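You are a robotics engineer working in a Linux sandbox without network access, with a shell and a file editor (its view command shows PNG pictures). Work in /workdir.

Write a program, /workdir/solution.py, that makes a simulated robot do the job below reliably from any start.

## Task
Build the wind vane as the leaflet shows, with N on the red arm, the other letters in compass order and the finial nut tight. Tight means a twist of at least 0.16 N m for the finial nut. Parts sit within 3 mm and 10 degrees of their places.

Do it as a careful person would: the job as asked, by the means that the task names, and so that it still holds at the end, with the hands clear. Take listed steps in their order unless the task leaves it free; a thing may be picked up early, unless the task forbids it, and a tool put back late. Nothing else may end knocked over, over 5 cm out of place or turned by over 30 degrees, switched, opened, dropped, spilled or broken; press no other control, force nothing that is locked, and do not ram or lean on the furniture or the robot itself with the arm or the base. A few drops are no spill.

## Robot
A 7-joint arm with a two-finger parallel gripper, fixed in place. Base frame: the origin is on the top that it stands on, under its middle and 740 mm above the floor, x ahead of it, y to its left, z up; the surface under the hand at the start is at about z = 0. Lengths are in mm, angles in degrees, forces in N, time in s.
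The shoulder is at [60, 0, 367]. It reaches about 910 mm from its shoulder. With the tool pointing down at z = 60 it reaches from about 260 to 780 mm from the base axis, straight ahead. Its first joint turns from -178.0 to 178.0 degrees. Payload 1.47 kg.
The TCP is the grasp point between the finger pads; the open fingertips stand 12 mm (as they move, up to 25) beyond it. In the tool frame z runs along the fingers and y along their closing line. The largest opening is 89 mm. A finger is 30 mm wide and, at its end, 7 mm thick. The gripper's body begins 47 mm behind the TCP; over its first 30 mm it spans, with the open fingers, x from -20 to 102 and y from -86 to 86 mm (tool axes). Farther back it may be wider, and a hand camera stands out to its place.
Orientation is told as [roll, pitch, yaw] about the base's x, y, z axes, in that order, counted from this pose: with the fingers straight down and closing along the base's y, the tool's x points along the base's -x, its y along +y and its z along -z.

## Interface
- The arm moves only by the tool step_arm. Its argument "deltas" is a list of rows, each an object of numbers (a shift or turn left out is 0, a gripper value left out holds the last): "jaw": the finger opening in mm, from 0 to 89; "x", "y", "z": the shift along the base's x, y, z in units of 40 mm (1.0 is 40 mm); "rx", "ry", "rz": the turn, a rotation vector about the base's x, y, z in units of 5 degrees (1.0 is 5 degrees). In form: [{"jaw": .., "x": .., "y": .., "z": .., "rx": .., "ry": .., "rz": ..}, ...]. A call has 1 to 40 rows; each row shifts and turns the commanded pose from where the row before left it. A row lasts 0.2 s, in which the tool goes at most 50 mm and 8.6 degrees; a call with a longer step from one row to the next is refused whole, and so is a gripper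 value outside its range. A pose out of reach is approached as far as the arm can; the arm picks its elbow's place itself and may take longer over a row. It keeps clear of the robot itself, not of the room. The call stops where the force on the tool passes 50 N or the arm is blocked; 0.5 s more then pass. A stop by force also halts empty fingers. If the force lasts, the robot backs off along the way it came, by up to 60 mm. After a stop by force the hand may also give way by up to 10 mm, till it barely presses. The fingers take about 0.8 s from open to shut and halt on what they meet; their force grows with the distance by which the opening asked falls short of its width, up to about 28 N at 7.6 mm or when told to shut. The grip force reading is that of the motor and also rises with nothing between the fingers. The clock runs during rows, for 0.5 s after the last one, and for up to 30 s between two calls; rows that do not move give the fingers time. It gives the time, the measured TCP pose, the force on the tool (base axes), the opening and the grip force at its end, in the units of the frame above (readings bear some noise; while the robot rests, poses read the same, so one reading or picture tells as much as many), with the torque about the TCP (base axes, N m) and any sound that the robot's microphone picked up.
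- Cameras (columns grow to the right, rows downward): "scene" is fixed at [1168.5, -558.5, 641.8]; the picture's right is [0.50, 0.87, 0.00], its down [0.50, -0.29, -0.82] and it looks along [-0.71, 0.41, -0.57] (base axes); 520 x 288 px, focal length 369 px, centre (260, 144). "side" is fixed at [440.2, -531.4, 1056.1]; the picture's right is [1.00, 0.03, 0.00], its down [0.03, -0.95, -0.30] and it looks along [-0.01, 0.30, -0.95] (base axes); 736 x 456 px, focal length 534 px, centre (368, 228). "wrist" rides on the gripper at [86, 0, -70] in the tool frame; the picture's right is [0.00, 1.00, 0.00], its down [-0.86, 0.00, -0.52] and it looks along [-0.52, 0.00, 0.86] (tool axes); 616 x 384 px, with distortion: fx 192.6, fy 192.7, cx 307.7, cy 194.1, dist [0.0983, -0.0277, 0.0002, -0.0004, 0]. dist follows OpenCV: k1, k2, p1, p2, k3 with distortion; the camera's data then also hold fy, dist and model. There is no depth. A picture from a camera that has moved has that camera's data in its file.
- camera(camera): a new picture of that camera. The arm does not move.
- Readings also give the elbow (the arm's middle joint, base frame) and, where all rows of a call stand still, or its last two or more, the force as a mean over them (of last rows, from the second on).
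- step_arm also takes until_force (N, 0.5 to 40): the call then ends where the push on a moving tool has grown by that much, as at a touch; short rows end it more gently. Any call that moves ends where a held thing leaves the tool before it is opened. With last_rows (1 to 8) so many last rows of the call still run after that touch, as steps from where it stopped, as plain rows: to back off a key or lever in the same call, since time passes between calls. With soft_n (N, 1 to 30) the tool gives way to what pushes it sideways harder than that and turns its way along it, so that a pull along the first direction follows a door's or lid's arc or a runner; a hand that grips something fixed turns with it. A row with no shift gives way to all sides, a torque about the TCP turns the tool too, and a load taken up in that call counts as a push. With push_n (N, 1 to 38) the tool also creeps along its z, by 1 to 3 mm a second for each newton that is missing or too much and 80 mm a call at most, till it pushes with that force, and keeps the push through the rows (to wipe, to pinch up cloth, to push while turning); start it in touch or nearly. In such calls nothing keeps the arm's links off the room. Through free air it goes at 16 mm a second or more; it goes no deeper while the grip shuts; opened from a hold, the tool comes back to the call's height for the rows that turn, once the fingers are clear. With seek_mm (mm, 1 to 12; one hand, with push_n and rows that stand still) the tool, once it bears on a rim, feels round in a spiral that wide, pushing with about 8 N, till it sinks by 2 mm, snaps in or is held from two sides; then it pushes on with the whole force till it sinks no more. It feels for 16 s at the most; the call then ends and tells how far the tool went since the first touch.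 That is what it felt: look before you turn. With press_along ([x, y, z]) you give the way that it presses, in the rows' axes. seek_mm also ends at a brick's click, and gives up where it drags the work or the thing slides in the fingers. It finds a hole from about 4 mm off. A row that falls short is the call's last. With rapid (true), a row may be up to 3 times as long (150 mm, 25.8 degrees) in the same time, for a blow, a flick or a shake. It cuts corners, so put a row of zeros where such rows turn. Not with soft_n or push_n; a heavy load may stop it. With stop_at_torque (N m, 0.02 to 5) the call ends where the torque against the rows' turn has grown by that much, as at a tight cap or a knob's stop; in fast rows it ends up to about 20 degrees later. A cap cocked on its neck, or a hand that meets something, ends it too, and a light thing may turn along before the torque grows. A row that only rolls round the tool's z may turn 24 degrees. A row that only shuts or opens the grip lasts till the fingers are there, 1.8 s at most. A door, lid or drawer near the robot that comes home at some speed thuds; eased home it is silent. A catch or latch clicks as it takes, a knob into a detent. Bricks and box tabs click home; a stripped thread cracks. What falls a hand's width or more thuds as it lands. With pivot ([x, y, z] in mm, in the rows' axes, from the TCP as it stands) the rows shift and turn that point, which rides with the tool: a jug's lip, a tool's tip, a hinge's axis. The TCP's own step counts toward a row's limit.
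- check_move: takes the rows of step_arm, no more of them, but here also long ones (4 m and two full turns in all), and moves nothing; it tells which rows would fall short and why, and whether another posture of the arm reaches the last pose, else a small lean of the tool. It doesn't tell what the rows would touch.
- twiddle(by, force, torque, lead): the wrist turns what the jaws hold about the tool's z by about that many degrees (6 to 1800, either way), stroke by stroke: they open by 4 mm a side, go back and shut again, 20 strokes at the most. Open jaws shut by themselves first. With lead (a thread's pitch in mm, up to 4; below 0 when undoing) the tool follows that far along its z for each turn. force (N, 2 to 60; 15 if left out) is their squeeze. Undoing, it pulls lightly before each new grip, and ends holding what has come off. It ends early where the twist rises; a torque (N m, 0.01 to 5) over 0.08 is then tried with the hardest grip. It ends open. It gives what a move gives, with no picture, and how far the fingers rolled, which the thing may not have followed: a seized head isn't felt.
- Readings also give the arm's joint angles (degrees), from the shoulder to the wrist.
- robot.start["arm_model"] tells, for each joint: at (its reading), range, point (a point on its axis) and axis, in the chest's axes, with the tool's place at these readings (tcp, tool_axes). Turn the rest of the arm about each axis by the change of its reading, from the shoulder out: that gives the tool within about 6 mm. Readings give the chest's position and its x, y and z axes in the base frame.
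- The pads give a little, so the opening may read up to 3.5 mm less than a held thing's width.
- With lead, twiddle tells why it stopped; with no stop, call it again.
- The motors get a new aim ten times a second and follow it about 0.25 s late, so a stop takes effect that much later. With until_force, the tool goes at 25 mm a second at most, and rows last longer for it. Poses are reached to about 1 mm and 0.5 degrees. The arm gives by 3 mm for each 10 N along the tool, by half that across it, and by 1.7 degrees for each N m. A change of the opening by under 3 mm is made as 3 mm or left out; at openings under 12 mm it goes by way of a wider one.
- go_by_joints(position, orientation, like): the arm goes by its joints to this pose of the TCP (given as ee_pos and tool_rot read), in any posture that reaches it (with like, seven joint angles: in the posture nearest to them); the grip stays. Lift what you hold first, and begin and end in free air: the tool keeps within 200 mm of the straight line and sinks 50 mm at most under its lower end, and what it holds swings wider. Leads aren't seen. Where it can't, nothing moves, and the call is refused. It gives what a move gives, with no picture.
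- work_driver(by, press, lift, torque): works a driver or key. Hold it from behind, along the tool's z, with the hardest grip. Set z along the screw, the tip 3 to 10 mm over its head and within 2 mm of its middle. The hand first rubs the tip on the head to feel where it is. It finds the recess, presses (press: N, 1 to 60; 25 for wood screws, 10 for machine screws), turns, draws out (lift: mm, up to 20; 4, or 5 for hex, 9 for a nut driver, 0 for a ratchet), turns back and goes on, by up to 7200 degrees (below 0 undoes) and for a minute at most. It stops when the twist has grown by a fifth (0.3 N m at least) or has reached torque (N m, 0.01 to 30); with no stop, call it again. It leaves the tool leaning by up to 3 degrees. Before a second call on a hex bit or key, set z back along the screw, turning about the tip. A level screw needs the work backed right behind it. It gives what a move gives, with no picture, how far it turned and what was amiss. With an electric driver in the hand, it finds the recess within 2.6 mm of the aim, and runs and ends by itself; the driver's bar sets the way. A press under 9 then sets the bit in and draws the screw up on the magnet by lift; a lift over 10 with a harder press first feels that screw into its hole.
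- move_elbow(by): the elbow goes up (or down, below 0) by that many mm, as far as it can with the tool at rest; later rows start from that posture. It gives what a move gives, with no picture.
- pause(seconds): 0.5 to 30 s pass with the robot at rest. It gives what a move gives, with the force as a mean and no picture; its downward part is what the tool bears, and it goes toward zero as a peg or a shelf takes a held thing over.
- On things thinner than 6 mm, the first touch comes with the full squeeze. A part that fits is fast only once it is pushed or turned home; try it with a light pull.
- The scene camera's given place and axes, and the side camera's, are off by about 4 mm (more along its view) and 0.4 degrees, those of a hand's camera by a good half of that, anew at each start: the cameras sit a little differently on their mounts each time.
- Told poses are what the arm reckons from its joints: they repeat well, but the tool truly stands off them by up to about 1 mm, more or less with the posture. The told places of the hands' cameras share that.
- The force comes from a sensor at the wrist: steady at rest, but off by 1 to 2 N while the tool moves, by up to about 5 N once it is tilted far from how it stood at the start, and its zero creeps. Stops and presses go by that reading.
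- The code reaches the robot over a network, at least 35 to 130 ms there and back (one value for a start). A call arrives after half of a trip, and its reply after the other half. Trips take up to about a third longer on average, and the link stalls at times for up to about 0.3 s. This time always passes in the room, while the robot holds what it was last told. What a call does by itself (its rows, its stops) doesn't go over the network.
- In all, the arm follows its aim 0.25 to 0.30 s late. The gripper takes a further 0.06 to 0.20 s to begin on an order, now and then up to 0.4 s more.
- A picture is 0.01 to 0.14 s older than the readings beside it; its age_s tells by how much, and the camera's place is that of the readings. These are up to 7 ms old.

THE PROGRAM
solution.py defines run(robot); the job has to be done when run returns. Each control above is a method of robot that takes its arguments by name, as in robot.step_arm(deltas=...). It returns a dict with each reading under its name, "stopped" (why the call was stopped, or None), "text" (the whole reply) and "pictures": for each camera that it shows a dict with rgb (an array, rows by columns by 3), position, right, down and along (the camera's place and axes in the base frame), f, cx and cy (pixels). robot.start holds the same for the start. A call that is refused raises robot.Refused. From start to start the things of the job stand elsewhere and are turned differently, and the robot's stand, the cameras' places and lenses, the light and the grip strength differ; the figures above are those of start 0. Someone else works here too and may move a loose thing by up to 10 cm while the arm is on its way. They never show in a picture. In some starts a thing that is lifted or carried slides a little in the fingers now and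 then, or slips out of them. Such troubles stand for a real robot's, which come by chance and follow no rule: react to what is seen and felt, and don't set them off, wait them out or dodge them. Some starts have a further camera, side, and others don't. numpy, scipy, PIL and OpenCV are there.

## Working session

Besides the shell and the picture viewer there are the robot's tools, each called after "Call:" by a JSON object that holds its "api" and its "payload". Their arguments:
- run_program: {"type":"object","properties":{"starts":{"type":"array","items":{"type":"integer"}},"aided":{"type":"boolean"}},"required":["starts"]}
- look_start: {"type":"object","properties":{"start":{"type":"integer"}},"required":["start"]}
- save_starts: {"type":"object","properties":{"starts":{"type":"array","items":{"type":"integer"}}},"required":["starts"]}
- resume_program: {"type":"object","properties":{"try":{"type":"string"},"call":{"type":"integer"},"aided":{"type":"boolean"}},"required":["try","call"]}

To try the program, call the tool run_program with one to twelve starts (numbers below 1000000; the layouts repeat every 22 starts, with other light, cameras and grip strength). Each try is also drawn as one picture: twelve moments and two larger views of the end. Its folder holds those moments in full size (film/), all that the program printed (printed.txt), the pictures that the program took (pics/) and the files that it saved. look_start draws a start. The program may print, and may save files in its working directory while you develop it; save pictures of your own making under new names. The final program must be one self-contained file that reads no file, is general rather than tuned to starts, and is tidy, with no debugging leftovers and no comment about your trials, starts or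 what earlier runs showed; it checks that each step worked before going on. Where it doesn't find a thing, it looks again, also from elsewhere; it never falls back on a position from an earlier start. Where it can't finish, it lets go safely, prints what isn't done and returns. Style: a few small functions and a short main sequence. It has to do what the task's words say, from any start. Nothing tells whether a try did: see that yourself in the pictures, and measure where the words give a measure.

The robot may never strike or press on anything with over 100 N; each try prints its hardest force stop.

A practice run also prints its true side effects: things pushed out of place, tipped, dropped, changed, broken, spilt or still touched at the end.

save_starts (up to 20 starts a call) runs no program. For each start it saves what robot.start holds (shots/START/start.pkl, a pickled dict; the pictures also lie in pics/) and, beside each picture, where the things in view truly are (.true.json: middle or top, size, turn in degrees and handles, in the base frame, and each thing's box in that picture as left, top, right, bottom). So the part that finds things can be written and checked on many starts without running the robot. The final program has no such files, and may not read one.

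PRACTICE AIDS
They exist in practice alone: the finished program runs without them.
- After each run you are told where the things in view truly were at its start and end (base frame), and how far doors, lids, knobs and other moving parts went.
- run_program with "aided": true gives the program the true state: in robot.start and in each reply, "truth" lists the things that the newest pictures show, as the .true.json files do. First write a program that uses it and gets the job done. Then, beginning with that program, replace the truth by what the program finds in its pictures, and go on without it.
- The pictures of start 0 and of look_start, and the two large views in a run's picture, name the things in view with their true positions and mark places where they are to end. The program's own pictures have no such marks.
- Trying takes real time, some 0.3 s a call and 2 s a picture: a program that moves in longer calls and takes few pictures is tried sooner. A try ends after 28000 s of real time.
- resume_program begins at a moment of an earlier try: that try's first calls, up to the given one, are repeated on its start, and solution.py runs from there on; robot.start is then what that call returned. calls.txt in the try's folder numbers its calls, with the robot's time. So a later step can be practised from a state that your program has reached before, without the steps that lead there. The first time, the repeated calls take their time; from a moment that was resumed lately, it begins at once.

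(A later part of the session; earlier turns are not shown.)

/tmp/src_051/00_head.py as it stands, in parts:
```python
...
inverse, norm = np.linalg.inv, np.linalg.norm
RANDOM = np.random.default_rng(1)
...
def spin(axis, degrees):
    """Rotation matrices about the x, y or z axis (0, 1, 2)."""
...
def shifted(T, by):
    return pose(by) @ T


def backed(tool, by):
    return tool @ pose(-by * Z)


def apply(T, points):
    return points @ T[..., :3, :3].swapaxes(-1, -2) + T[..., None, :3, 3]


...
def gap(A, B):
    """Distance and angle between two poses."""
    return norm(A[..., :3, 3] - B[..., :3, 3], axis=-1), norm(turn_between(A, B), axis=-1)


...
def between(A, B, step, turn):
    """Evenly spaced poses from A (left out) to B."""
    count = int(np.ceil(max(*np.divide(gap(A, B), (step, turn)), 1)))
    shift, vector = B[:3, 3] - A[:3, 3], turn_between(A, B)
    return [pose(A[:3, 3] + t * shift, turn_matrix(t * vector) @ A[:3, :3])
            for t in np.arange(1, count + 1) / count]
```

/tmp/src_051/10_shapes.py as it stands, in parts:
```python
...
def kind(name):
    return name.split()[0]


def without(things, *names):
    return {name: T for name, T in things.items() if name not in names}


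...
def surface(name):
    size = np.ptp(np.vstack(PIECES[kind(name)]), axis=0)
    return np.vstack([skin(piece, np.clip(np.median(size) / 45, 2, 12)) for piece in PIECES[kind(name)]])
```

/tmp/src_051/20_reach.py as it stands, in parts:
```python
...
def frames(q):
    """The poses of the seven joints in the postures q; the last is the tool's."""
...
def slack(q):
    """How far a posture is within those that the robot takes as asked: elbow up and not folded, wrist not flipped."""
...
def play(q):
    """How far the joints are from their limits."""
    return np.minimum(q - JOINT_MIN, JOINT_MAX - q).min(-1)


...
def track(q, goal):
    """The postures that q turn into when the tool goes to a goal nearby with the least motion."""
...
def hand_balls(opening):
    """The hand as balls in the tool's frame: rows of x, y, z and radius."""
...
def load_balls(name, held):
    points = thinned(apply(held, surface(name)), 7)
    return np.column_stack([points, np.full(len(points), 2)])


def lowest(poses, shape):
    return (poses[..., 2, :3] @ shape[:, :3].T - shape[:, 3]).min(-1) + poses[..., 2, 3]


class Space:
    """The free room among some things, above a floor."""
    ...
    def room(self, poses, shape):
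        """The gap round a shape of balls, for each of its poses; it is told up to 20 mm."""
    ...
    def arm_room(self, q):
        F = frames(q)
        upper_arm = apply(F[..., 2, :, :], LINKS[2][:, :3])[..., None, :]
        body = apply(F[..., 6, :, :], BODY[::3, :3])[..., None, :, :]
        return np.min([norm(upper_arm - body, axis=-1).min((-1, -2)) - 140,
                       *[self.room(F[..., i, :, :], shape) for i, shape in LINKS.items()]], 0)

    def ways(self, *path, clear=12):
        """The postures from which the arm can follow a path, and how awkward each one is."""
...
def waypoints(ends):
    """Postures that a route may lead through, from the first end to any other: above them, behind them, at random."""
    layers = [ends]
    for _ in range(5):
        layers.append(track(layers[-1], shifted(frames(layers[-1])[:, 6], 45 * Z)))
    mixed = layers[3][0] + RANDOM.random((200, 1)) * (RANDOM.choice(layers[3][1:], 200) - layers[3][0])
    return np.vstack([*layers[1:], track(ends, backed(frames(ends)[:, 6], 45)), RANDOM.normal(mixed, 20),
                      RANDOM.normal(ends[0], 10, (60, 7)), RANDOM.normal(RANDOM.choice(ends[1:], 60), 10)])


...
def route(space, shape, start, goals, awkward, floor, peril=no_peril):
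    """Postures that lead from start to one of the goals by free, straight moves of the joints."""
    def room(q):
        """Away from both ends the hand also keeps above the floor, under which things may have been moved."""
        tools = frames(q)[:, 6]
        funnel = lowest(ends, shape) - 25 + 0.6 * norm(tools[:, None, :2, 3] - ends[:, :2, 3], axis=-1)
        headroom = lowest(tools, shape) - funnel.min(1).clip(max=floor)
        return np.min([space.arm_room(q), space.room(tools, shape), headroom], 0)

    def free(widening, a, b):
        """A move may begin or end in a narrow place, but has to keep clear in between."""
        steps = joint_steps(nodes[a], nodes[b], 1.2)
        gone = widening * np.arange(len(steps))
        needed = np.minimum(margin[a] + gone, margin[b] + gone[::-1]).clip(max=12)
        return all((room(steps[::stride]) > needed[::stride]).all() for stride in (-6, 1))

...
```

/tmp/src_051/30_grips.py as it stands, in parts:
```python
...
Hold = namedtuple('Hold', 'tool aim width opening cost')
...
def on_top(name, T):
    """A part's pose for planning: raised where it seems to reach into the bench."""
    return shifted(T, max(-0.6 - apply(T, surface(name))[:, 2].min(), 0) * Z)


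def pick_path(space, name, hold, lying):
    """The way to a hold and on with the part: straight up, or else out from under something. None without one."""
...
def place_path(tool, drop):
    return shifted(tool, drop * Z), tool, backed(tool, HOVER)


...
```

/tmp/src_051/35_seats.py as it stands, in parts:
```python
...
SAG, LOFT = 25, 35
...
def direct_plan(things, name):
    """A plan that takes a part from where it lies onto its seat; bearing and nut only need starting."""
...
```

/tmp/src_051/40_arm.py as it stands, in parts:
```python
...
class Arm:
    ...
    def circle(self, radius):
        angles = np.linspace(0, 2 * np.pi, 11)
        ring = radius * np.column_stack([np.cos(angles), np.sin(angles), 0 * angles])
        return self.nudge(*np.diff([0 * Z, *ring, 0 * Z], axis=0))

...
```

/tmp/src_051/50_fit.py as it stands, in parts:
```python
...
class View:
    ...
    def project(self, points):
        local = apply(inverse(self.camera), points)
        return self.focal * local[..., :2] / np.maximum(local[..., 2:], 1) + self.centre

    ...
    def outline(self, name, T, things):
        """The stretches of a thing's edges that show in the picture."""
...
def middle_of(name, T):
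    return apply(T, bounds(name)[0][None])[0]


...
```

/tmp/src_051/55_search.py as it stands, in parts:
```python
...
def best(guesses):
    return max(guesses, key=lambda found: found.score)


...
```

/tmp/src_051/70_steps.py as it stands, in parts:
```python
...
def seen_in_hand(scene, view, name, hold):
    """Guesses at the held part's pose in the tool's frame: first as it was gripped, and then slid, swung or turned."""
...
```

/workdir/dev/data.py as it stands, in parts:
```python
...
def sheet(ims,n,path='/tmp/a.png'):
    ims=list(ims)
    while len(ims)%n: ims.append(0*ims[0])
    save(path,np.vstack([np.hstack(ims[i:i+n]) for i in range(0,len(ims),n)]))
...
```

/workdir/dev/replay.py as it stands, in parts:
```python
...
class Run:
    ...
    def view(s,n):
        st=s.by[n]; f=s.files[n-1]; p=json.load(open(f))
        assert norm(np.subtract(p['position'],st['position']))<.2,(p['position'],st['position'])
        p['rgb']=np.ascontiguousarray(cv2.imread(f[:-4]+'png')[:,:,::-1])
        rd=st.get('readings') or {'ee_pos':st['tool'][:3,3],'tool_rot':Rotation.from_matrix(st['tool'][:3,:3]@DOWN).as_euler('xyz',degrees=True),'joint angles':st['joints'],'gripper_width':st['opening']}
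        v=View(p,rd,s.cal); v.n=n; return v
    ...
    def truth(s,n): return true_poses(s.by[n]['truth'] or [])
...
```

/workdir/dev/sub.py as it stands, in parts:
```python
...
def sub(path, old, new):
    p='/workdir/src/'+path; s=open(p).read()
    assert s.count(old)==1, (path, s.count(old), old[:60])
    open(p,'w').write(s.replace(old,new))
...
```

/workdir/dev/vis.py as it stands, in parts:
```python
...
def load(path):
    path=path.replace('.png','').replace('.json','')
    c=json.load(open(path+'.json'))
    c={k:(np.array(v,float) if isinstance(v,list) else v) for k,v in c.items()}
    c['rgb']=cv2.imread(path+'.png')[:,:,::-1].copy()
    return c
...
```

View /tmp/a.png

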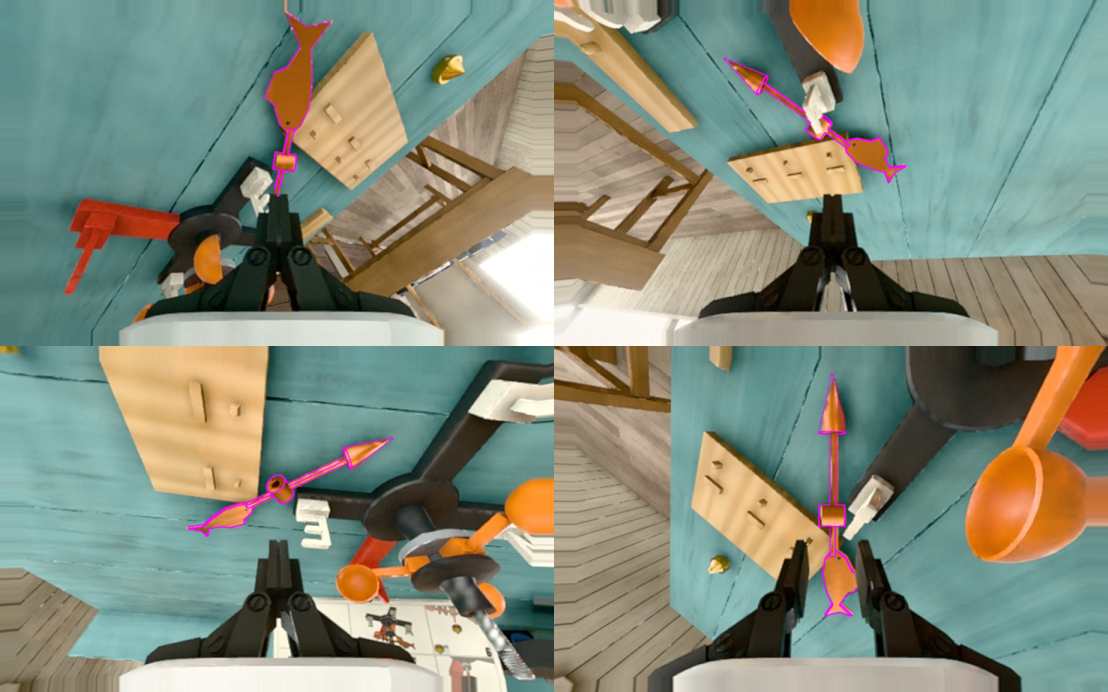

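```bash
cd /workdir && grep -n -B28 -A22 "advance no free way" runs/051_start182/log.txt | grep -v " \. " | grep -v "direct_plan vane\|direct_plan None" | cut -c1-200
```

```text
882- 1945     !! travel no free way for the arm
883- 1945    !! carry no free way for the arm
884- 1945   !! slide_on no free way for the arm
885- 1945   let_go vane Hold(w20 c140 skew0)
887- 1976    parking_plan vane Hold(w20 c140 skew0)
888- 1976    -> parking_plan Plan(Hold(w20 c140 skew0) lean 30 at [ 526.9 -211.     0. ] up [0. 0. 1.]) 0s
889- 1976    set_down vane Plan(Hold(w20 c140 skew0) lean 30 at [ 526.9 -211.     0. ] up [0. 0. 1.])
890- 1976     carry vane Plan(Hold(w20 c140 skew0) lean 30 at [ 526.9 -211.     0. ] up [0. 0. 1.]) 0
891- 1976       !! route no free way for the arm
892- 1976      !! travel no free way for the arm
893- 1976     !! carry no free way for the arm
894- 1976    !! set_down no free way for the arm
896- 2004    parking_plan vane Hold(w20 c140 skew0)
897- 2004    -> parking_plan Plan(Hold(w20 c140 skew0) lean 30 at [ 526.9 -211.     0. ] up [0. 0. 1.]) 0s
898- 2004    set_down vane Plan(Hold(w20 c140 skew0) lean 30 at [ 526.9 -211.     0. ] up [0. 0. 1.])
899- 2004     carry vane Plan(Hold(w20 c140 skew0) lean 30 at [ 526.9 -211.     0. ] up [0. 0. 1.]) 0
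900- 2004       !! route no free way for the arm
901- 2004      !! travel no free way for the arm
902- 2004     !! carry no free way for the arm
903- 2004    !! set_down no free way for the arm
904- 2033    STOP stopped in row 14: the force on the tool changed by as much as was asked; the commanded pose now lies on the row's line, as far along as the tool got [ 526.2 -229.8   26.2] [-0.7 -0.
905- 2033    release vane Hold(w20 c140 skew0)
906- 2037    lose vane
907- 2051   -> look views[148, 149] 1s
908- 2051   fit cross [148, 149] share 0.50 moved [ 0.1 -0.2  0.1] [ 0.1 -0.  -0. ] err[ 0.2 -0.6  0.2][-0. -0. -0.]
909- 2051   spin hub [ 0.1 -0.1  0.3] err[ 0.  -1.   0.6][ 0. -1.] yaw on cross -118
910: 2051  !! advance no free way for the arm
911- 2051  advance vane
912- 2051   find_on_cross vane
913- 2069    -> look views[150, 151] 1s
914- 2069    fit cross [150, 151] share 0.53 moved [-0.   0.  -0.3] [-0.  0.  0.] err[ 0.2 -0.6 -0.1][-0.  0. -0.]
915- 2069    spin hub [-0.2  0.1  0.3] err[ 0.5 -0.8  0. ][ 0. -1.] yaw on cross -118
916- 2069   -> find_on_cross False 2s
917- 2069   find_again vane
918- 2088    -> look views[152, 153, 154] 2s
919- 2088    -> search vane 0.77 err[ 2.6 -0.3  0.5][ 75. -70. -67.] vane 0.76 err[ 2.6 -0.3  0.5][ 76. -69. -67.] vane 0.54 err[21.2  9.6 11.4][-127.   -7. -127.] 4s
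920- 2088    discovered vane err[ 2.6 -0.3  0.5][ 75. -70. -67.] |
921- 2088   -> find_again True 6s
922- 2088   inspect vane
923- 2106    -> look views[155, 156, 157] 2s
924- 2106    -> search vane 0.80 err[ 2.6 -0.3  0.6][ 76. -69. -68.] vane 0.55 err[20.9 12.3 12.3][109.  28. 119.] vane 0.47 err[22.9  8.7 11.2][-127.   -8. -127.] 1s
926- 2106   -> direct_plan Plan(Hold(w20 c139 skew0) lean 30 at [ 342.2 -222.5  111.9] up [ 0. -0.  1.]) 0s
927- 2106   grip vane Hold(w20 c139 skew0)
928- 2114    fit vane [158] share 0.53 moved [-0.2  0.3 -1.1] [1.1 0.6 0.4] err[ 2.3 -0.1 -0.5][ 76. -68. -68.]
929- 2120    shut 19.9 F [-0.9 -1.1  0.3] lean 60
930- 2123   slide_on vane Plan(Hold(w20 c139 skew0) lean 30 at [ 342.2 -222.5  111.9] up [ 0. -0.  1.])
931- 2123    carry vane Plan(Hold(w20 c139 skew0) lean 30 at [ 342.2 -222.5  111.9] up [ 0. -0.  1.]) 34
932- 2131    INHAND vane 159 lean 30 camup -0.5 nominal err[ 0.7 -1.8  0.9][ 0.  0. -0.] used err[ 0.7 -2.   0.6][ 1. -2.  1.] w 19.9
```

```bash
cd /workdir && grep -n -B150 "advance it does not go on" runs/051_start175/log.txt | cut -c1-170 | awk '!/ \. /||NR%3==0' | head -120
```

```text
92-  230    carry N Plan(Hold(w5 c13 skew0) lean 30 at [396.1 239.6  13.9] up [-0.  0.  1.]) 11.5
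93-  235    INHAND N 23 lean 30 camup 0.5 nominal err[ 0.2 -0.7 -1.3][-0.  0. -0.] used err[  1.4   0.5 -13.1][ 7. -8.  0.] w 5.3
94-  235    fit cross [23] share 0.59 moved [0.  0.2 0.4] [-0.  -0.1 -0. ] err[ 0.3 -0.6  0.2][-0.  0. -0.]
95-  235    sounded N 0.35 err[-405.5 -240.1  -70.9][151.  63.  40.] N 0.30 err[-404.9 -240.1  -71.4][151.  63.  40.] N 0.31 err[-408.7 -240.1  -64.5][151.  62.  40.]
96-  238     . 0.0 [395.7 246.   90. ] F [ 0.   0.3 -0.2] 5.3
97-  238     lower inf
99-  241      . [ 0.   0.  -0.9] [395.7 245.9  88.5] F [ 0.1  0.4 -0.2] 5.3
102-  245      . [ 0.   0.  -0.9] [395.7 246.   85.8] F [ 0.   0.3 -0.1] 5.3
105-  250      . [ 0.   0.  -0.9] [395.9 246.   83.6] F [ 0.1  0.4 -0.2] 5.3
108-  254      . [ 0.  -0.  -0.9] [395.7 246.1  81.3] F [ 0.1  0.1 -0.2] 5.3
111-  259      . [ 0.  -0.  -0.9] [396.  246.1  79.2] F [0.  0.2 0. ] 5.3
114-  263      . [ 0.   0.  -0.9] [395.8 245.7  76.7] F [ 0.1  0.2 -0.1] 5.3
117-  268      . [ 0.   0.  -0.9] [395.7 245.8  74.5] F [ 0.   0.3 -0.1] 5.3
120-  271     -> lower True 0s
122-  272    FELT nominal [-5.7 -5.5  2.6] seen [-5.7 -5.5  2.6]
123-  274    . 0.0 [398.7 241.8  79.2] F [-0.1  0.3 -0.1] 5.3
124-  274    lower 3.3
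126-  277     . [-0.2 -0.2 -0.9] [398.7 241.9  75.7] F [ 0.2  0.3 -0.1] 5.3
129-  284     . circle 1.1 [399.3 241.   74.5] F [1.  1.5 2.8] 5.3
131-  287    -> lower False 0s
132-  289    . [0. 0. 4.] [398.7 241.5  77.6] F [ 0.1  0.3 -0.2] 5.3
133-  290    lower 3.3
135-  293     . [-0.1 -0.3 -0.9] [399.9 243.6  75.1] F [ 0.2  0.3 -0.2] 5.3
138-  297     . [ 0.   0.  -0.9] [399.1 243.3  74.3] F [-0.1  0.5  3.1] 5.3
141-  304    -> lower False 0s
143-  307    lower 3.3
144-  308     . [ 0.5 -0.2 -1.3] [395.7 240.4  76.6] F [0.  0.4 0. ] 5.3
147-  312     . [-0.1 -0.2 -0.9] [395.3 241.3  74.9] F [-0.7 -0.2  2.9] 5.3
150-  321     . circle 1.7 [396.1 240.5  74.8] F [ 0.1 -0.8  4.9] 5.3
151-  321    -> lower False 0s
153-  325    carry N Plan(Hold(w5 c13 skew0) lean 30 at [396.2 239.8  14.2] up [-0. -0.  1.]) 11.5
154-  329    INHAND N 24 lean 30 camup 0.5 nominal err[ 0.2 -0.7 -0.1][-0.  0. -0.] used err[  1.5   0.4 -12. ][ 7. -8.  0.] w 5.3
155-  329    fit cross [24] share 0.59 moved [-0.  -0.1 -0.3] [-0.1  0.  -0. ] err[ 0.3 -0.7 -0.1][-0.  0. -0.]
156-  329    sounded N 0.35 err[-405.6 -239.9  -70.9][151.  62.  41.] N 0.30 err[-405.1 -239.9  -71.2][151.  62.  41.] N 0.32 err[-408.7 -239.9  -64.6][151.  62.  40.]
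158-  333     lower inf
159-  334      . [ 0.1 -0.  -0.9] [395.9 246.5  88.8] F [ 0.   0.4 -0.1] 5.3
162-  339      . [-0.   0.  -0.9] [395.9 246.3  86.4] F [ 0.2  0.5 -0.3] 5.3
165-  343      . [ 0.   0.  -0.9] [395.9 246.5  83.4] F [ 0.   0.6 -0.1] 5.3
168-  348      . [ 0.   0.  -0.9] [396.  246.4  80.9] F [0.1 0.4 0. ] 5.3
171-  352      . [-0.   0.  -0.9] [396.  246.2  78.4] F [0.1 0.5 0. ] 5.3
174-  356      . [ 0.   0.  -0.9] [396.1 246.3  76.2] F [0.2 0.4 0. ] 5.3
177-  361      . [-0.   0.  -0.9] [396.1 246.3  73.9] F [0.  0.5 0. ] 5.3
179-  362     -> lower True 0s
180-  364     . [0. 0. 6.] [395.6 245.9  78.7] F [-0.1  0.4 -0.2] 5.3
181-  364    FELT nominal [-6.  -5.8  2.9] seen [-6.  -5.8  2.9]
183-  367    lower 3.3
186-  372     . [-0.1 -0.2 -0.9] [400.6 240.5  74.6] F [0.  0.5 0.1] 5.3
189-  376     . [0.1 0.3 0. ] [401.2 239.8  74.4] F [-0.2  0.5  4.2] 5.3
192-  383    -> lower False 0s
194-  386    lower 3.3
195-  387     . [-0.2  0.1 -1.8] [397.9 244.1  76.2] F [ 0.1  0.3 -0.2] 5.3
198-  392     . [ 0.   0.  -0.9] [397.  244.3  74.3] F [0.5 0.6 1.3] 5.3
201-  400     . circle 1.7 [397.9 243.9  74.3] F [1.5 1.  3.4] 5.3
202-  400    -> lower False 0s
204-  404    lower 3.3
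207-  408     . [-0.  -0.2 -0.9] [396.2 238.5  74.8] F [0.2 0.4 0.3] 5.3
210-  416     . circle 1.7 [397.2 238.4  74.7] F [0.7 0.3 2.7] 5.3
211-  416    -> lower False 0s
213-  420   !! slide_on it does not go on
214-  420   let_go N Hold(w5 c13 skew0)
216-  421    parking_plan N Hold(w5 c13 skew0)
217-  421    -> parking_plan Plan(Hold(w5 c13 skew0) lean 30 at [407.1 342.2   0. ] up [0. 0. 1.]) 0s
218-  421    set_down N Plan(Hold(w5 c13 skew0) lean 30 at [407.1 342.2   0. ] up [0. 0. 1.])
219-  421     carry N Plan(Hold(w5 c13 skew0) lean 30 at [407.1 342.2   0. ] up [0. 0. 1.]) 0
220-  429     INHAND N 25 lean 30 camup 0.5 nominal err[ 0.6 -0.6 -0.5][-0.  0.  0.] used err[-0.3 -0.2 -0.1][-1.  0.  0.] w 5.3
222-  430     lower inf
225-  435      . [ 0.2  0.  -8. ] [406.3 342.   57.5] F [-0.1  0.4  0.2] 5.3
228-  439      . [-0.7 -0.2 -0.9] [406.4 341.9  52.7] F [0.  0.4 0.1] 5.3
231-  444      . [ 0.1  0.1 -0.9] [406.2 342.3  50.7] F [0.  0.5 0.3] 5.3
234-  448      . [ 0.   0.  -0.9] [406.2 342.   48.3] F [0.1 0.5 0.1] 5.3
237-  451     -> lower True 0s
238-  451     release N Hold(w5 c13 skew0)
239-  467   -> look views[26, 27] 1s
240-  467   fit cross [26, 27] share 0.53 moved [-0.1  0.5 -0.1] [0.1 0.1 0.3] err[ 0.2 -0.2 -0.2][0. 0. 0.]
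241:  467  !! advance it does not go on
```

```bash
cd /workdir && sed -n 835,886p runs/051_start182/log.txt | grep -v " \. " | grep -v "direct_plan vane\|direct_plan None" | cut -c1-200; cat > /tmp/v.py <<'EOF'
exec(open('/workdir/dev/replay.py').read())
R=Run('051_start175')
ims=[]
class S: pass
for n in (23,):
    st=R.by[n]; v=R.view(n); sc=S(); sc.arm=S(); sc.arm.tool=st['tool']; sc.things=st['things']; hold=Hold(*st['hold'])
    g=seen_in_hand(sc,v,'N',hold); print([round(x.score,2) for x in g])
    for G in (g[0],best(g)):
        im=np.uint8(255*(v.rgb/255)**.75); T=st['tool']@G.pose
        for p in v.project(apply(T,v.outline('N',T,st['things'])[:,0])): cv2.circle(im,tuple((p*16).astype(int).tolist()),8,(0,255,0),-1,cv2.LINE_AA,4)
        c=v.project(middle_of('N',T)[None])[0].astype(int)
        ims.append(cv2.resize(im[250:470,350:570],None,fx=2,fy=2,interpolation=cv2.INTER_CUBIC))
    ims.append(cv2.resize(np.uint8(255*(v.rgb/255)**.75)[250:470,350:570],None,fx=2,fy=2,interpolation=cv2.INTER_CUBIC))
sheet(ims,3)
EOF
OMP_NUM_THREADS=1 python /tmp/v.py
```

```text
 1856    -> direct_plan Plan(Hold(w20 c126 skew0) lean 30 at [ 342.1 -222.3  112.1] up [ 0. -0.  1.]) 0s
 1856   -> staging_plan Plan(Hold(w22 c32 skew0) lean 5 at [ 526.7 -194.6   10.9] up [-0.   1.   0.1]) 2s
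 1856   grip vane Hold(w22 c32 skew0)
 1864    fit vane [142] share 0.52 moved [-0.4  0.4 -0.3] [ 0.  -0.8 -0.2] err[-1.1  1.8  0. ][ 18.  92. -64.]
 1869    shut 21.1 F [ 0.1 -0.5  0.6] lean 6
 1872   set_down vane Plan(Hold(w22 c32 skew0) lean 5 at [ 526.7 -194.6   10.9] up [-0.   1.   0.1])
 1872    carry vane Plan(Hold(w22 c32 skew0) lean 5 at [ 526.7 -194.6   10.9] up [-0.   1.   0.1]) 0
 1882    INHAND vane 143 lean 5 camup 0.0 nominal err[ 2.5 -0.6  0.5][ 71. -63. -64.] used err[ 2.3 -0.7  0.5][ 71. -64. -64.] w 21.1
 1883    lower inf
 1904    -> lower True 0s
 1904    release vane Hold(w22 c32 skew0)
 1907  advance vane
 1907   inspect vane
 1924    -> look views[144, 145, 146] 2s
 1924    -> search vane 0.76 err[ 2.6 -0.5  0.4][ 77. -68. -68.] vane 0.48 err[20.5 11.2 13.3][115.  28. 121.] vane 0.46 err[ 3.5  8.4 11.5][  5. -90.  -2.] 1s
 1924   -> direct_plan Plan(Hold(w20 c140 skew0) lean 30 at [ 342.1 -222.3  112.1] up [ 0. -0.  1.]) 0s
 1924   grip vane Hold(w20 c140 skew0)
 1936    fit vane [147] share 0.53 moved [-0.4  0.5 -1.1] [1.  0.4 0.3] err[ 2.2  0.  -0.6][ 77. -67. -68.]
 1942    shut 19.9 F [-0.4 -0.5  0.6] lean 61
 1945   slide_on vane Plan(Hold(w20 c140 skew0) lean 30 at [ 342.1 -222.3  112.1] up [ 0. -0.  1.])
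 1945    carry vane Plan(Hold(w20 c140 skew0) lean 30 at [ 342.1 -222.3  112.1] up [ 0. -0.  1.]) 34
 1945      !! route no free way for the arm
 1945     !! travel no free way for the arm
 1945    !! carry no free way for the arm
 1945   !! slide_on no free way for the arm
 1945   let_go vane Hold(w20 c140 skew0)
[np.float64(0.35), np.float64(0.3), np.float64(0.31), np.float64(0.3), np.float64(0.31), np.float64(0.31), np.float64(0.34), np.float64(0.35), np.float64(0.34), np.float64(0.33), np.float64(0.34), np.float64(0.35), np.float64(0.19), np.float64(0.32), np.float64(0.2), np.float64(0.37), np.float64(0.2), np.float64(0.32), np.float64(0.29), np.float64(0.38), np.float64(0.19), np.float64(0.32), np.float64(0.32)]
```

View /tmp/a.png

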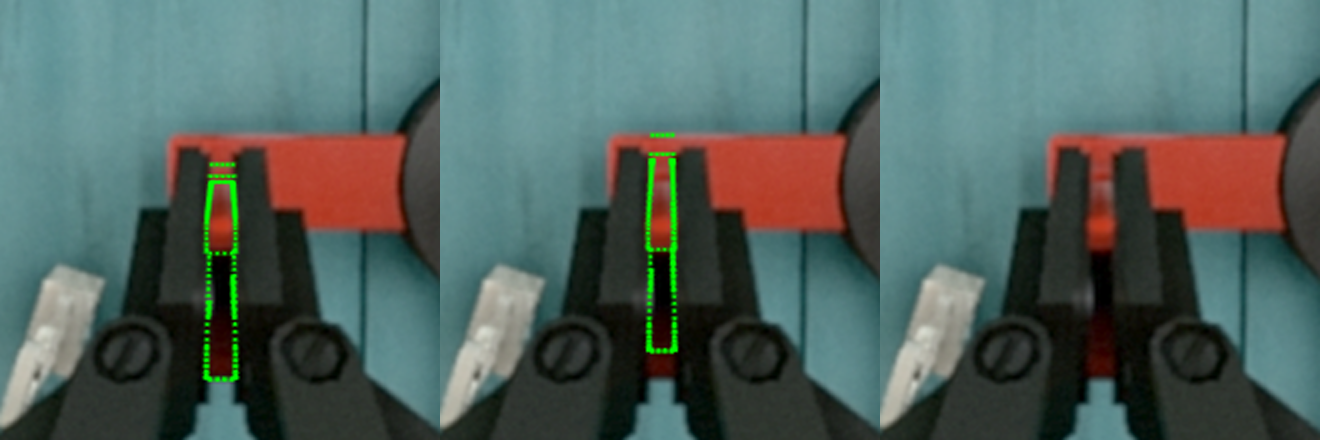

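```bash
cd /workdir && cat > /tmp/ih.py <<'EOF'
exec(open('/workdir/dev/replay.py').read())
class S: pass
runs=sorted(os.path.basename(d) for d in glob.glob('/workdir/runs/0[45]*_start*') if os.path.exists(d+'/states.pkl') and os.path.isdir(d+'/pics'))
k=int(sys.argv[1]); out=[]
for run in runs[k::2]:
    try: R=Run(run)
    except Exception as e: continue
    for st in R.states:
        if 'held' not in st: continue
        name=st['held']; n=st['n']
        try: v=R.view(n)
        except Exception: continue
        sc=S(); sc.arm=S(); sc.arm.tool=st['tool']; sc.things=st['things']; hold=Hold(*st['hold'])
        th=R.truth(n); ks=[q for q in th if kind(q)==kind(name)]
        if not ks: continue
        g=seen_in_hand(sc,v,name,hold)
        q=min(ks,key=lambda q:norm(middle_of(q,th[q])-middle_of(q,st['tool']@g[0].pose)))
        out.append((run,n,name,[x.score for x in g],[middle_of(q,st['tool']@x.pose)-middle_of(q,th[q]) for x in g]))
pickle.dump(out,open(f'/tmp/ih{k}.pkl','wb')); print(len(out))
EOF
(OMP_NUM_THREADS=1 timeout 570 python /tmp/ih.py 0 & OMP_NUM_THREADS=1 timeout 570 python /tmp/ih.py 1; wait)
```

```text
579
609
```

```bash
cd /workdir && cat > /tmp/ih_a.py <<'EOF'
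import pickle, numpy as np
np.set_printoptions(precision=1,suppress=True)
D=pickle.load(open('/tmp/ih0.pkl','rb'))+pickle.load(open('/tmp/ih1.pkl','rb'))
norm=np.linalg.norm
rows=[]
for run,n,name,s,e in D:
    s=np.array(s); e=norm(np.array(e),axis=1); b=s.argmax()
    if b and abs(e[b]-e[0])>2.5: rows.append((s[b],s[0],e[0],e[b],name,run,n))
for r in sorted(rows): print('best %.2f nom %.2f  err nom %.1f best %.1f'%r[:4],*r[4:], 'WRONG' if r[3]>r[2] else '')
print(len(D))
miss=[(run,n,name,round(s[0],2),round(norm(e[0]),1)) for run,n,name,s,e in D if np.argmax(s)==0 and norm(e[0])>5]
print(miss)
EOF
python /tmp/ih_a.py
```

```text
best 0.11 nom 0.09  err nom 1.5 best 20.2 E 043_start160 33 WRONG
best 0.16 nom 0.14  err nom 1.6 best 30.3 E 042_start143 36 WRONG
best 0.16 nom 0.16  err nom 3.8 best 13.3 E 050_start1045 36 WRONG
best 0.19 nom 0.18  err nom 0.9 best 30.6 S 041_start115 53 WRONG
best 0.21 nom 0.18  err nom 0.6 best 24.1 S 044_start162 85 WRONG
best 0.22 nom 0.14  err nom 0.5 best 27.1 W 042_start143 43 WRONG
best 0.22 nom 0.13  err nom 0.6 best 31.1 W 050_start165 44 WRONG
best 0.22 nom 0.21  err nom 3.3 best 0.7 S 043_start151 43 
best 0.23 nom 0.20  err nom 1.5 best 28.4 E 044_start168 53 WRONG
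best 0.25 nom 0.20  err nom 1.5 best 31.3 W 050_start165 43 WRONG
best 0.25 nom 0.24  err nom 0.9 best 19.1 S 043_start157 48 WRONG
best 0.27 nom 0.19  err nom 0.7 best 33.0 W 050_start165 53 WRONG
best 0.28 nom 0.16  err nom 0.7 best 31.7 W 051_start187 43 WRONG
best 0.29 nom 0.27  err nom 1.0 best 30.5 W 040_start121 43 WRONG
best 0.31 nom 0.29  err nom 0.4 best 15.8 S 040_start107 43 WRONG
best 0.37 nom 0.36  err nom 0.5 best 6.6 N 051_start175 22 WRONG
best 0.37 nom 0.33  err nom 0.1 best 27.8 N 040_start110 21 WRONG
best 0.38 nom 0.35  err nom 1.1 best 12.1 N 051_start175 24 WRONG
best 0.38 nom 0.32  err nom 1.4 best 27.0 S 042_start135 43 WRONG
best 0.38 nom 0.35  err nom 1.5 best 13.2 N 051_start175 23 WRONG
best 0.38 nom 0.37  err nom 1.8 best 5.2 bearing 042_start143 57 WRONG
best 0.39 nom 0.27  err nom 16.4 best 1.3 W 051_start176 71 
best 0.40 nom 0.39  err nom 3.4 best 0.9 E 050_start171 28 
best 0.40 nom 0.24  err nom 12.0 best 2.3 scoop 2 043_start152 79 
best 0.42 nom 0.28  err nom 11.4 best 3.6 scoop 2 043_start152 78 
best 0.43 nom 0.27  err nom 12.4 best 0.5 E 043_start154 29 
best 0.46 nom 0.45  err nom 16.1 best 1.3 N 040_start111 21 
best 0.49 nom 0.24  err nom 11.8 best 3.8 scoop 2 043_start152 80 
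best 0.49 nom 0.40  err nom 4.8 best 7.4 scoop 2 042_start131 80 WRONG
best 0.59 nom 0.55  err nom 2.7 best 17.7 S 040_start113 43 WRONG
best 0.62 nom 0.48  err nom 3.8 best 1.1 cover 040_start114 101 
best 0.64 nom 0.42  err nom 5.2 best 2.2 hub 044_start159 56 
best 0.68 nom 0.49  err nom 5.1 best 1.6 hub 040_start106 88 
best 0.70 nom 0.69  err nom 0.6 best 3.8 scoop 3 043_start150 87 WRONG
best 0.72 nom 0.56  err nom 12.8 best 3.1 S 042_start143 50 
best 0.75 nom 0.74  err nom 1.8 best 4.6 scoop 1 043_start155 68 WRONG
best 0.76 nom 0.65  err nom 1.5 best 4.8 scoop 2 044_start172 84 WRONG
best 0.76 nom 0.68  err nom 2.4 best 4.9 scoop 3 044_start159 82 WRONG
best 0.76 nom 0.75  err nom 1.1 best 3.6 hub 041_start118 49 WRONG
best 0.77 nom 0.75  err nom 1.1 best 4.2 scoop 1 050_start165 107 WRONG
best 0.95 nom 0.83  err nom 0.9 best 4.6 nut 041_start123 115 WRONG
1188
[('044_start166', 64, 'scoop 1', np.float64(-0.25), np.float64(199.3))]
```

```bash
cd /workdir && grep -n "step_arm\|go_by" runs/051_start182/calls.txt | awk -F'[ :]+' '1' | sed -n '1,3p'; grep -n " 19[34][0-9]\.\| 19[34][0-9] " runs/051_start182/calls.txt | cut -c1-220 | head -20; cat > /tmp/v.py <<'EOF'
exec(open('/workdir/dev/replay.py').read())
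R=Run('051_start182')
st=R.by[147]; th=dict(st['things']); print(st['joints'].round(0))
plan=direct_plan(th,'vane'); hold=plan.hold; print(hold.cost)
lying=on_top('vane',th['vane'])
path=pick_path(Space(without(th,'vane')),'vane',hold,lying)
q=st['joints'][None]
print(gap(path[0],st['tool']))
for A,B in zip(path,path[1:]):
    for g in between(A,B,10,10): q=track(q,g)
    print(q.round(0), slack(q).round(0), B[:3,3].round(0))
th.pop('vane'); space=Space(th); tool=plan.place@hold.tool
loads=[load_balls('vane', inverse(tool) @ shifted(plan.place, -sag * Z)) for sag in (0, SAG)]
shape=np.vstack([hand_balls(hold.width),*loads])
T=frames(q)[:,6]
print('room',space.arm_room(q),space.room(T,hand_balls(20)),[space.room(T,l) for l in loads], lowest(T,shape))
goals,awk=space.ways(*place_path(tool,34+LOFT),clear=9); print(len(goals), goals[::6].round(0))
G=frames(goals)[:,6]; print(space.arm_room(goals).round(0), space.room(G[:1],shape))
for k in range(6):
    t=time.time()
    try: print(len(route(space,shape,q[0],goals,awk,50,partial(peril_of_fall,th['cross']))),time.time()-t)
    except Trouble as e: print(e,time.time()-t)
EOF
OMP_NUM_THREADS=1 python /tmp/v.py
```

```text
1:1 1.0 s step_arm
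2:2 2.7 s step_arm
3:3 4.5 s go_by_joints
1154:1154 1931.3 s go_by_joints
1155:1155 1933.8 s go_by_joints
1156:1156 1936.2 s go_by_joints
1157:1157 1936.2 s camera
1158:1158 1937.8 s step_arm
1159:1159 1940.2 s step_arm
1160:1160 1941.5 s step_arm
1161:1161 1942.7 s step_arm
1162:1162 1944.6 s step_arm
[ -45.   79.   -2.   47.   39.  103. -152.]
140.2184400810413
(np.float64(0.3148563385783735), np.float64(0.20789767890850727))
[[ -42.   74.   -2.   61.   40.   95. -155.]] [13.] [ 526. -228.   30.]
[[ -42.   72.   -2.   63.   40.   95. -155.]] [13.] [ 526. -228.   44.]
[[ -42.   67.   -3.   66.   40.   96. -154.]] [14.] [ 526. -228.   75.]
room [20.] [20.] [array([17.47]), array([20.])] [42.46]
52 [[  69.   57.  -92.  139.   33.   60.  -96.]
 [  70.   36.  -92.  141.   10.   52.  -78.]
 [  73.   18.  -94.  141.  -12.   53.  -60.]
 [-123.    3.  103.  139.  -35.   61.  -42.]
 [-106.   43.   95.  135.  -63.   90.  -21.]
 [-110.  -43.   88.  141.   18.   54.  -84.]
 [-108.  -24.   87.  141.   -5.   52.  -66.]
 [ -99.   -5.   78.  140.  -27.   57.  -48.]
 [  72.  -29.  -87.  136.  -54.   78.  -27.]]
[20. 20. 20. 20. 20. 20. 20. 20. 20. 20. 20. 20. 20. 20. 20. 20. 20. 20. 20. 20. 20. 20. 20. 20. 20. 20. 20. 20. 20. 20. 20. 20. 20. 20. 20. 20. 20. 20. 20. 20. 20. 20. 20. 20. 20. 20. 20. 20. 20.
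 20. 20. 20.] [8.05]
4 3.9561591148376465
no free way for the arm 42.74515175819397
5 2.9916727542877197
no free way for the arm 39.06759452819824
no free way for the arm 41.67098832130432
5 1.7381782531738281
```

```bash
cd /workdir && cat >> /tmp/v.py <<'EOF'
EOF
python - <<'EOF'
s=open('/tmp/v.py').read()
s=s[:s.index('for k in range(6)')]+'''
_sw=shortest_way
def shortest_way(nodes,awkward,free,peril):
    tried=[]
    def f(a,b):
        r=free(a,b); tried.append((a,b,r)); return r
    p=_sw(nodes,awkward,f,peril)
    ok=[(a,b) for a,b,r in tried if r]
    print('nodes',len(nodes),'tried',len(tried),'ok',len(ok),'from0 ok',[b for a,b in ok if a==0][:12],'from0 tried',sum(a==0 for a,b,r in tried),'togoal ok',[(a,b) for a,b in ok if 0<b<=len(awkward)][:8],sum(0<b<=len(awkward) for a,b,r in tried),p)
    return p
for k in range(4):
    t=time.time()
    try: print(len(route(space,shape,q[0],goals,awk,50,partial(peril_of_fall,th['cross']))),time.time()-t)
    except Trouble as e: print(e,time.time()-t)
'''
open('/tmp/v.py','w').write(s)
EOF
OMP_NUM_THREADS=1 python /tmp/v.py | tail -14 | sed 's/np.int[0-9]*//g' | cut -c1-330
```

```text
[20. 20. 20. 20. 20. 20. 20. 20. 20. 20. 20. 20. 20. 20. 20. 20. 20. 20. 20. 20. 20. 20. 20. 20. 20. 20. 20. 20. 20. 20. 20. 20. 20. 20. 20. 20. 20. 20. 20. 20. 20. 20. 20. 20. 20. 20. 20. 20. 20.
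 20. 20. 20.] [8.05]
nodes 289 tried 120 ok 57 from0 ok [(162)] from0 tried 41 togoal ok [((77), (1)), ((115), (4)), ((100), (2)), ((190), (2)), ((94), (6)), ((152), (2)), ((180), (2)), ((13), (1))] 42 [(0), (162), (231), (10)]
4 4.263572692871094
nodes 302 tried 615 ok 268 from0 ok [] from0 tried 300 togoal ok [((285), (1)), ((77), (1)), ((194), (2)), ((186), (1)), ((121), (8)), ((199), (2)), ((90), (2)), ((99), (8))] 205 None
nodes 302 tried 591 ok 253 from0 ok [] from0 tried 300 togoal ok [((186), (1)), ((285), (1)), ((77), (1)), ((289), (1)), ((223), (1)), ((13), (1)), ((283), (1)), ((202), (2))] 211 None
nodes 302 tried 591 ok 264 from0 ok [] from0 tried 300 togoal ok [((186), (1)), ((285), (1)), ((77), (1)), ((289), (1)), ((223), (1)), ((13), (1)), ((122), (1)), ((283), (1))] 204 None
no free way for the arm 45.40336465835571
nodes 290 tried 90 ok 35 from0 ok [(182)] from0 tried 42 togoal ok [((239), (2)), ((238), (2)), ((77), (1)), ((142), (2)), ((211), (2)), ((187), (1)), ((128), (2)), ((115), (1))] 21 [(0), (182), (160), (77), (1)]
5 3.2055001258850098
nodes 287 tried 579 ok 263 from0 ok [] from0 tried 286 togoal ok [((233), (2)), ((281), (1)), ((225), (2)), ((77), (1)), ((216), (2)), ((111), (2)), ((109), (2)), ((201), (1))] 195 None
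nodes 287 tried 561 ok 252 from0 ok [] from0 tried 286 togoal ok [((77), (1)), ((13), (1)), ((281), (1)), ((99), (2)), ((166), (2)), ((177), (2)), ((109), (2)), ((186), (3))] 196 None
nodes 287 tried 561 ok 256 from0 ok [] from0 tried 286 togoal ok [((77), (1)), ((13), (1)), ((208), (1)), ((281), (1)), ((99), (2)), ((166), (2)), ((177), (2)), ((109), (2))] 197 None
no free way for the arm 41.09626269340515
```

```bash
cd /workdir && python - <<'EOF'
exec(open('dev/sub.py').read())
sub('20_reach.py', '''    """Postures that a route may lead through, from the first end to any other: above them, behind them, at random."""
''', '''    """Postures that a route may lead through, from the first end to any other: above, behind, beside, at random."""
''')
sub('20_reach.py', '''    return np.vstack([*layers[1:], track(ends, backed(frames(ends)[:, 6], 45)), RANDOM.normal(mixed, 20),
                      RANDOM.normal(ends[0], 10, (60, 7)), RANDOM.normal(RANDOM.choice(ends[1:], 60), 10)])''',
'''    beside = track(ends[[0] * 12], shifted(frames(ends[0])[6], spin(2, range(0, 360, 30)) @ (55, 0, 25)))
    return np.vstack([*layers[1:], track(ends, backed(frames(ends)[:, 6], 45)), beside, RANDOM.normal(mixed, 20),
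                      RANDOM.normal(ends[0], 10, (60, 7)), RANDOM.normal(RANDOM.choice(ends[1:], 60), 10)])''')
EOF
cat dev/lib.py | head -20; sed -i 's/range(4)/range(8)/' /tmp/v.py; OMP_NUM_THREADS=1 python /tmp/v.py | tail -16 | sed 's/np.int[0-9]*//g' | cut -c1-120
```

```text
import sys,glob,pickle,time,json
sys.path.insert(0,'/workdir/dev')
for _f in sorted(glob.glob('/workdir/src/*.py')): exec(compile(open(_f).read(),_f,'exec'))
exec(compile(open('/workdir/dev/truthpose.py').read(),'truthpose','exec'))
from truth import things as saved_things
np.set_printoptions(precision=2,suppress=True,linewidth=200)
def save(p,im): cv2.imwrite(p,np.ascontiguousarray(im[:,:,::-1]))
nodes 290 tried 90 ok 35 from0 ok [(182)] from0 tried 42 togoal ok [((239), (2)), ((238), (2)), ((77), (1)), ((142), (2)
5 3.128034830093384
nodes 287 tried 579 ok 263 from0 ok [] from0 tried 286 togoal ok [((233), (2)), ((281), (1)), ((225), (2)), ((77), (1)),
nodes 287 tried 561 ok 252 from0 ok [] from0 tried 286 togoal ok [((77), (1)), ((13), (1)), ((281), (1)), ((99), (2)), (
nodes 287 tried 561 ok 256 from0 ok [] from0 tried 286 togoal ok [((77), (1)), ((13), (1)), ((208), (1)), ((281), (1)), 
no free way for the arm 40.22384071350098
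nodes 302 tried 600 ok 258 from0 ok [] from0 tried 300 togoal ok [((77), (1)), ((118), (4)), ((213), (2)), ((240), (2)),
nodes 302 tried 588 ok 256 from0 ok [] from0 tried 300 togoal ok [((77), (1)), ((13), (1)), ((185), (1)), ((116), (2)), 
nodes 302 tried 588 ok 262 from0 ok [] from0 tried 300 togoal ok [((38), (1)), ((250), (1)), ((77), (1)), ((13), (1)), (
no free way for the arm 42.882895946502686
nodes 297 tried 40 ok 17 from0 ok [(243)] from0 tried 14 togoal ok [((225), (2)), ((77), (1)), ((243), (2))] 11 [(0), (2
5 1.8015029430389404
nodes 296 tried 54 ok 26 from0 ok [(239)] from0 tried 23 togoal ok [((237), (1)), ((282), (1)), ((77), (1)), ((163), (2)
5 2.4221270084381104
nodes 309 tried 33 ok 13 from0 ok [(255)] from0 tried 11 togoal ok [((77), (1)), ((255), (2))] 10 [(0), (255), (25), (77
5 1.4185073375701904
```

```bash
cd /workdir && python - <<'EOF'
s=open('/tmp/v.py').read()
s=s[:s.index('_sw=shortest_way')]+'''
T0=frames(q[0])[6]
for by in [*(spin(2, range(0, 360, 45)) @ (55, 0, 25)), 20*Z, 45*Z, 90*Z]:
    u=track(q,shifted(T0,by)); T=frames(u)[:,6]
    print(by.round(0),u.round(0),play(u).round(0),space.arm_room(u).round(0),space.room(T,hand_balls(20)).round(0),[space.room(T,l).round(0) for l in loads],lowest(T,shape).round(0))
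pts=apply(T0,loads[0][:,:3]); print(pts.min(0),pts.max(0))
for k,T in th.items(): print(k, round(cKDTree(apply(T,surface(k))).query(pts)[0].min()),end=', ')
'''
open('/tmp/v2.py','w').write(s)
EOF
OMP_NUM_THREADS=1 python /tmp/v2.py | tail -13 | sed 's/array//g'
```

```text
[55.  0. 25.] [[ -41.   75.   -0.   47.   42.  103. -145.]] [11.] [20.] [20.] [([13.]), ([2.])] [67.]
[39. 39. 25.] [[ -38.   64.   -1.   68.   43.   94. -150.]] [18.] [20.] [20.] [([2.]), ([-1.])] [67.]
[ 0. 55. 25.] [[ -38.   56.   -2.   83.   43.   90. -155.]] [13.] [20.] [20.] [([2.]), ([1.])] [67.]
[-39.  39.  25.] [[ -40.   53.   -4.   88.   41.   90. -159.]] [9.] [20.] [16.] [([5.]), ([4.])] [67.]
[-55.   0.  25.] [[ -43.   56.   -5.   83.   39.   94. -160.]] [8.] [20.] [13.] [([-1.]), ([-0.])] [67.]
[-39. -39.  25.] [[ -46.   64.   -5.   67.   38.  101. -157.]] [11.] [20.] [20.] [([-2.]), ([-1.])] [67.]
[ -0. -55.  25.] [[ -47.   75.   -2.   46.   39.  107. -149.]] [10.] [20.] [20.] [([0.]), ([-2.])] [67.]
[ 39. -39.  25.] [[ -45.   85.    0.   29.   40.  111. -142.]] [-7.] [20.] [20.] [([17.]), ([16.])] [67.]
[ 0.  0. 20.] [[ -42.   64.   -3.   68.   40.   97. -154.]] [14.] [20.] [20.] [([-1.]), ([18.])] [62.]
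[ 0.  0. 45.] [[ -42.   61.   -3.   70.   40.   98. -153.]] [15.] [20.] [20.] [([1.]), ([15.])] [87.]
[ 0.  0. 90.] [[ -42.   56.   -3.   72.   40.  101. -151.]] [17.] [20.] [20.] [([20.]), ([20.])] [132.]
[ 405.5  -235.16   44.6 ] [ 627.58 -191.63   68.59]
stand 272, cross 35, walls 261, easel 39, rest 190, board 100, nut 131, N 45, E 47, W 133, S 140, bearing 53, hub 40, scoop 1 63, scoop 2 19, scoop 3 69, cover 53, 
```

```bash
cd /workdir && cp /tmp/src_051/20_reach.py src/20_reach.py; grep -n -A60 "advance nut" runs/051_start187/log.txt | grep -v " \. " | cut -c1-200 | head -50; grep -n -B32 "advance it does not sit" runs/051_start182/log.txt | grep -v " \. " | cut -c1-180 | head -70
```

```text
716: 1541  advance nut
717- 1541   inspect nut
718- 1561    -> look views[106, 107, 108] 2s
719- 1561    -> search nut 1.08 err[ 0.7 -0.8  0.5]0.0 nut 1.08 err[ 0.7 -0.8  0.5]0.0 nut 1.07 err[ 0.7 -0.8  0.5]0.0 0s
720- 1561   direct_plan nut
721- 1561   -> direct_plan Plan(Hold(w28 c4 skew0) lean 0 at [362.9  58.1 142.9] up [-0.  0.  1.]) 2s
722- 1561   grip nut Hold(w28 c4 skew0)
723- 1568    fit nut [109] share 0.06 moved [ 0.8 -0.3 -0.1] [-0.1 -0.1 -0. ] err[-57.5 -73.1   0.4]0.0
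724- 1568   !! grip it is not where it was
725- 1568  !! advance it is not where it was
726: 1568  advance nut
727- 1568   inspect nut
728- 1586    -> look views[110, 111, 112] 2s
729- 1586    lose nut
730- 1586   !! inspect it is not where it was
731- 1586  !! advance it is not where it was
732: 1586  advance nut
733- 1586   find_on_cross nut
734- 1602    -> look views[113, 114] 1s
735- 1602    fit cross [113, 114] share 0.54 moved [-0.1  0.   0.1] [ 0.1 -0.   0.1] err[ 0.9 -0.8 -0.1][ 0. -0. -0.]
736- 1602    spin hub [-0.  -0.  -0.1] err[ 1.2 -0.6  0.2][ 0. -2.] yaw on cross 118
737- 1602    spin vane [-0.1  0.2 -0.1] err[1.7 0.8 0.6][ 1. -0. -0.] yaw on cross 0
738- 1602   -> find_on_cross False 3s
739- 1602   find_again nut
740- 1622    -> look views[115, 116, 117] 2s
741- 1622    -> search nut 1.04 err[ 1.  -0.4  0.4]0.0 nut 1.04 err[ 1.  -0.4  0.4]0.0 nut 1.04 err[ 1.  -0.4  0.4]0.0 0s
742- 1622    discovered nut err[ 1.  -0.4  0.4]0.0 |
743- 1622   -> find_again True 2s
744- 1622   inspect nut
745- 1636    -> look views[118, 119, 120] 1s
746- 1636    -> search nut 1.09 err[ 0.7 -0.2  0.6]0.0 nut 1.08 err[ 0.7 -0.2  0.5]0.0 0s
747- 1636   direct_plan nut
748- 1636   -> direct_plan None 0s
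749- 1636   staging_plan nut
750- 1636    direct_plan nut
751- 1636    -> direct_plan Plan(Hold(w28 c4 skew0) lean 0 at [362.8  58.  142.9] up [-0.  0.  1.]) 1s
752- 1636   -> staging_plan Plan(Hold(w28 c11 skew0) lean 10 at [469.7 404.8   0. ] up [0. 0. 1.]) 3s
753- 1636   grip nut Hold(w28 c11 skew0)
754- 1642    fit nut [121] share 0.65 moved [-0.2 -0.  -0.6] [-0.1  0.2  0. ] err[ 0.4 -0.3 -0. ]0.0
755- 1647    shut 28.1 F [1.1 0.4 0.1] lean 10
756- 1650   set_down nut Plan(Hold(w28 c11 skew0) lean 10 at [469.7 404.8   0. ] up [0. 0. 1.])
757- 1650    carry nut Plan(Hold(w28 c11 skew0) lean 10 at [469.7 404.8   0. ] up [0. 0. 1.]) 0
758- 1656    INHAND nut 122 lean 10 camup 0.2 nominal err[ 0.8  0.9 -0.5]0.0 used err[ 1.   0.5 -0.8]1.0 w 28.1
760- 1657    lower inf
774- 1676    -> lower True 0s
775- 1676    release nut Hold(w28 c11 skew0)
776: 1680  advance nut
777- 1680   inspect nut
778- 1698    -> look views[123, 124, 125] 2s
779- 1698    -> search nut 1.08 err[ 0.7 -0.1  0.7]0.0 nut 1.08 err[ 0.7 -0.1  0.7]0.0 nut 1.08 err[ 0.7 -0.1  0.7]0.0 0s
299-  669     STOP stopped in row 5: the held thing left the tool; the commanded pose is now the measured one [ 343.  -221.8  170.2] [0.1 0.3 0.6] 12.8
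301-  672     confirm bearing
302-  690      -> look views[56, 57] 1s
303-  690      fit cross [56, 57] share 0.53 moved [ 0.1 -0.4 -0.4] [-0.1  0.1  0.1] err[ 0.3 -0.4  0.2][-0. -0. -0.]
304-  690      fit bearing [56, 57] share 0.10 moved [ 0.5 -2.4 -1.3] [-0.2 -0.6  0.2] err[  0.8  -2.9 -86.1]1.0
305-  709      -> look views[58, 59, 60] 1s
306-  709      fit cross [58, 59, 60] share 0.55 moved [-0.1  0.3  0.6] [-0.1 -0.  -0.1] err[ 0.2 -0.1  0.9][-0. -0. -0.]
307-  709      fit bearing [58, 59, 60] share 0.13 moved [0.2 0.2 2.5] [ 1.1  0.2 -0.4] err[  0.5   0.1 -81.7]1.0
308-  709      lose bearing
309-  709     !! confirm it does not sit on its seat
310-  709    !! press_bearing it does not sit on its seat
311-  709   !! fit_bearing it does not sit on its seat
312-  724   -> look views[61, 62] 1s
313-  724   fit cross [61, 62] share 0.53 moved [ 0.1 -0.3 -0.6] [0.  0.1 0.1] err[ 0.4 -0.4  0.2][-0.  0.  0.]
314:  724  !! advance it does not sit on its seat
--
669- 1449    -> lower True 0s
670- 1449    turn_hub Hold(w36 c98 skew0)
671- 1451    release scoop 3 Hold(w36 c98 skew0)
672- 1455    confirm scoop 3
673- 1467     -> look views[102, 103] 1s
674- 1467     fit cross [102, 103] share 0.53 moved [ 0.3  1.  -0. ] [-0.1 -0.1 -0. ] err[ 0.5 -0.6 -0.1][-0. -0. -0.]
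675- 1467     spin hub [0.  0.1 5.1] err[ 0.9 -0.7 -0.4][ 0. -2.] yaw on cross -115
676- 1467     fit scoop 3 [102, 103] share 0.13 moved [-0.6  1.7  1.2] [ 0.6 -0.2 -0.6] err[12.8  1.  37.1][-14. -91.  30.]
677- 1467     lose scoop 3
678- 1485     -> look views[104, 105, 106] 1s
679- 1485     fit cross [104, 105, 106] share 0.48 moved [-0.8 -0.1  1.1] [0.1 0.  0. ] err[-0.3 -0.6  0.9][ 0. -0. -0.]
680- 1485     spin hub [0.1 0.1 1. ] err[ 0.2 -0.7  0.1][ 0. -1.] yaw on cross -114
681- 1485     lose scoop 3
682- 1485    !! confirm it does not sit on its seat
683- 1485   !! slide_on it does not sit on its seat
684- 1502   -> look views[107, 108] 1s
685- 1502   fit cross [107, 108] share 0.48 moved [ 0.4  0.2 -0.4] [-0.1  0.   0.1] err[ 0.1 -0.4  0.5][-0. -0.  0.]
686- 1502   spin hub [ 0.1 -0.2 -0.9] err[ 0.5 -0.6  0.6][ 0. -2.] yaw on cross -115
687: 1502  !! advance it does not sit on its seat
```

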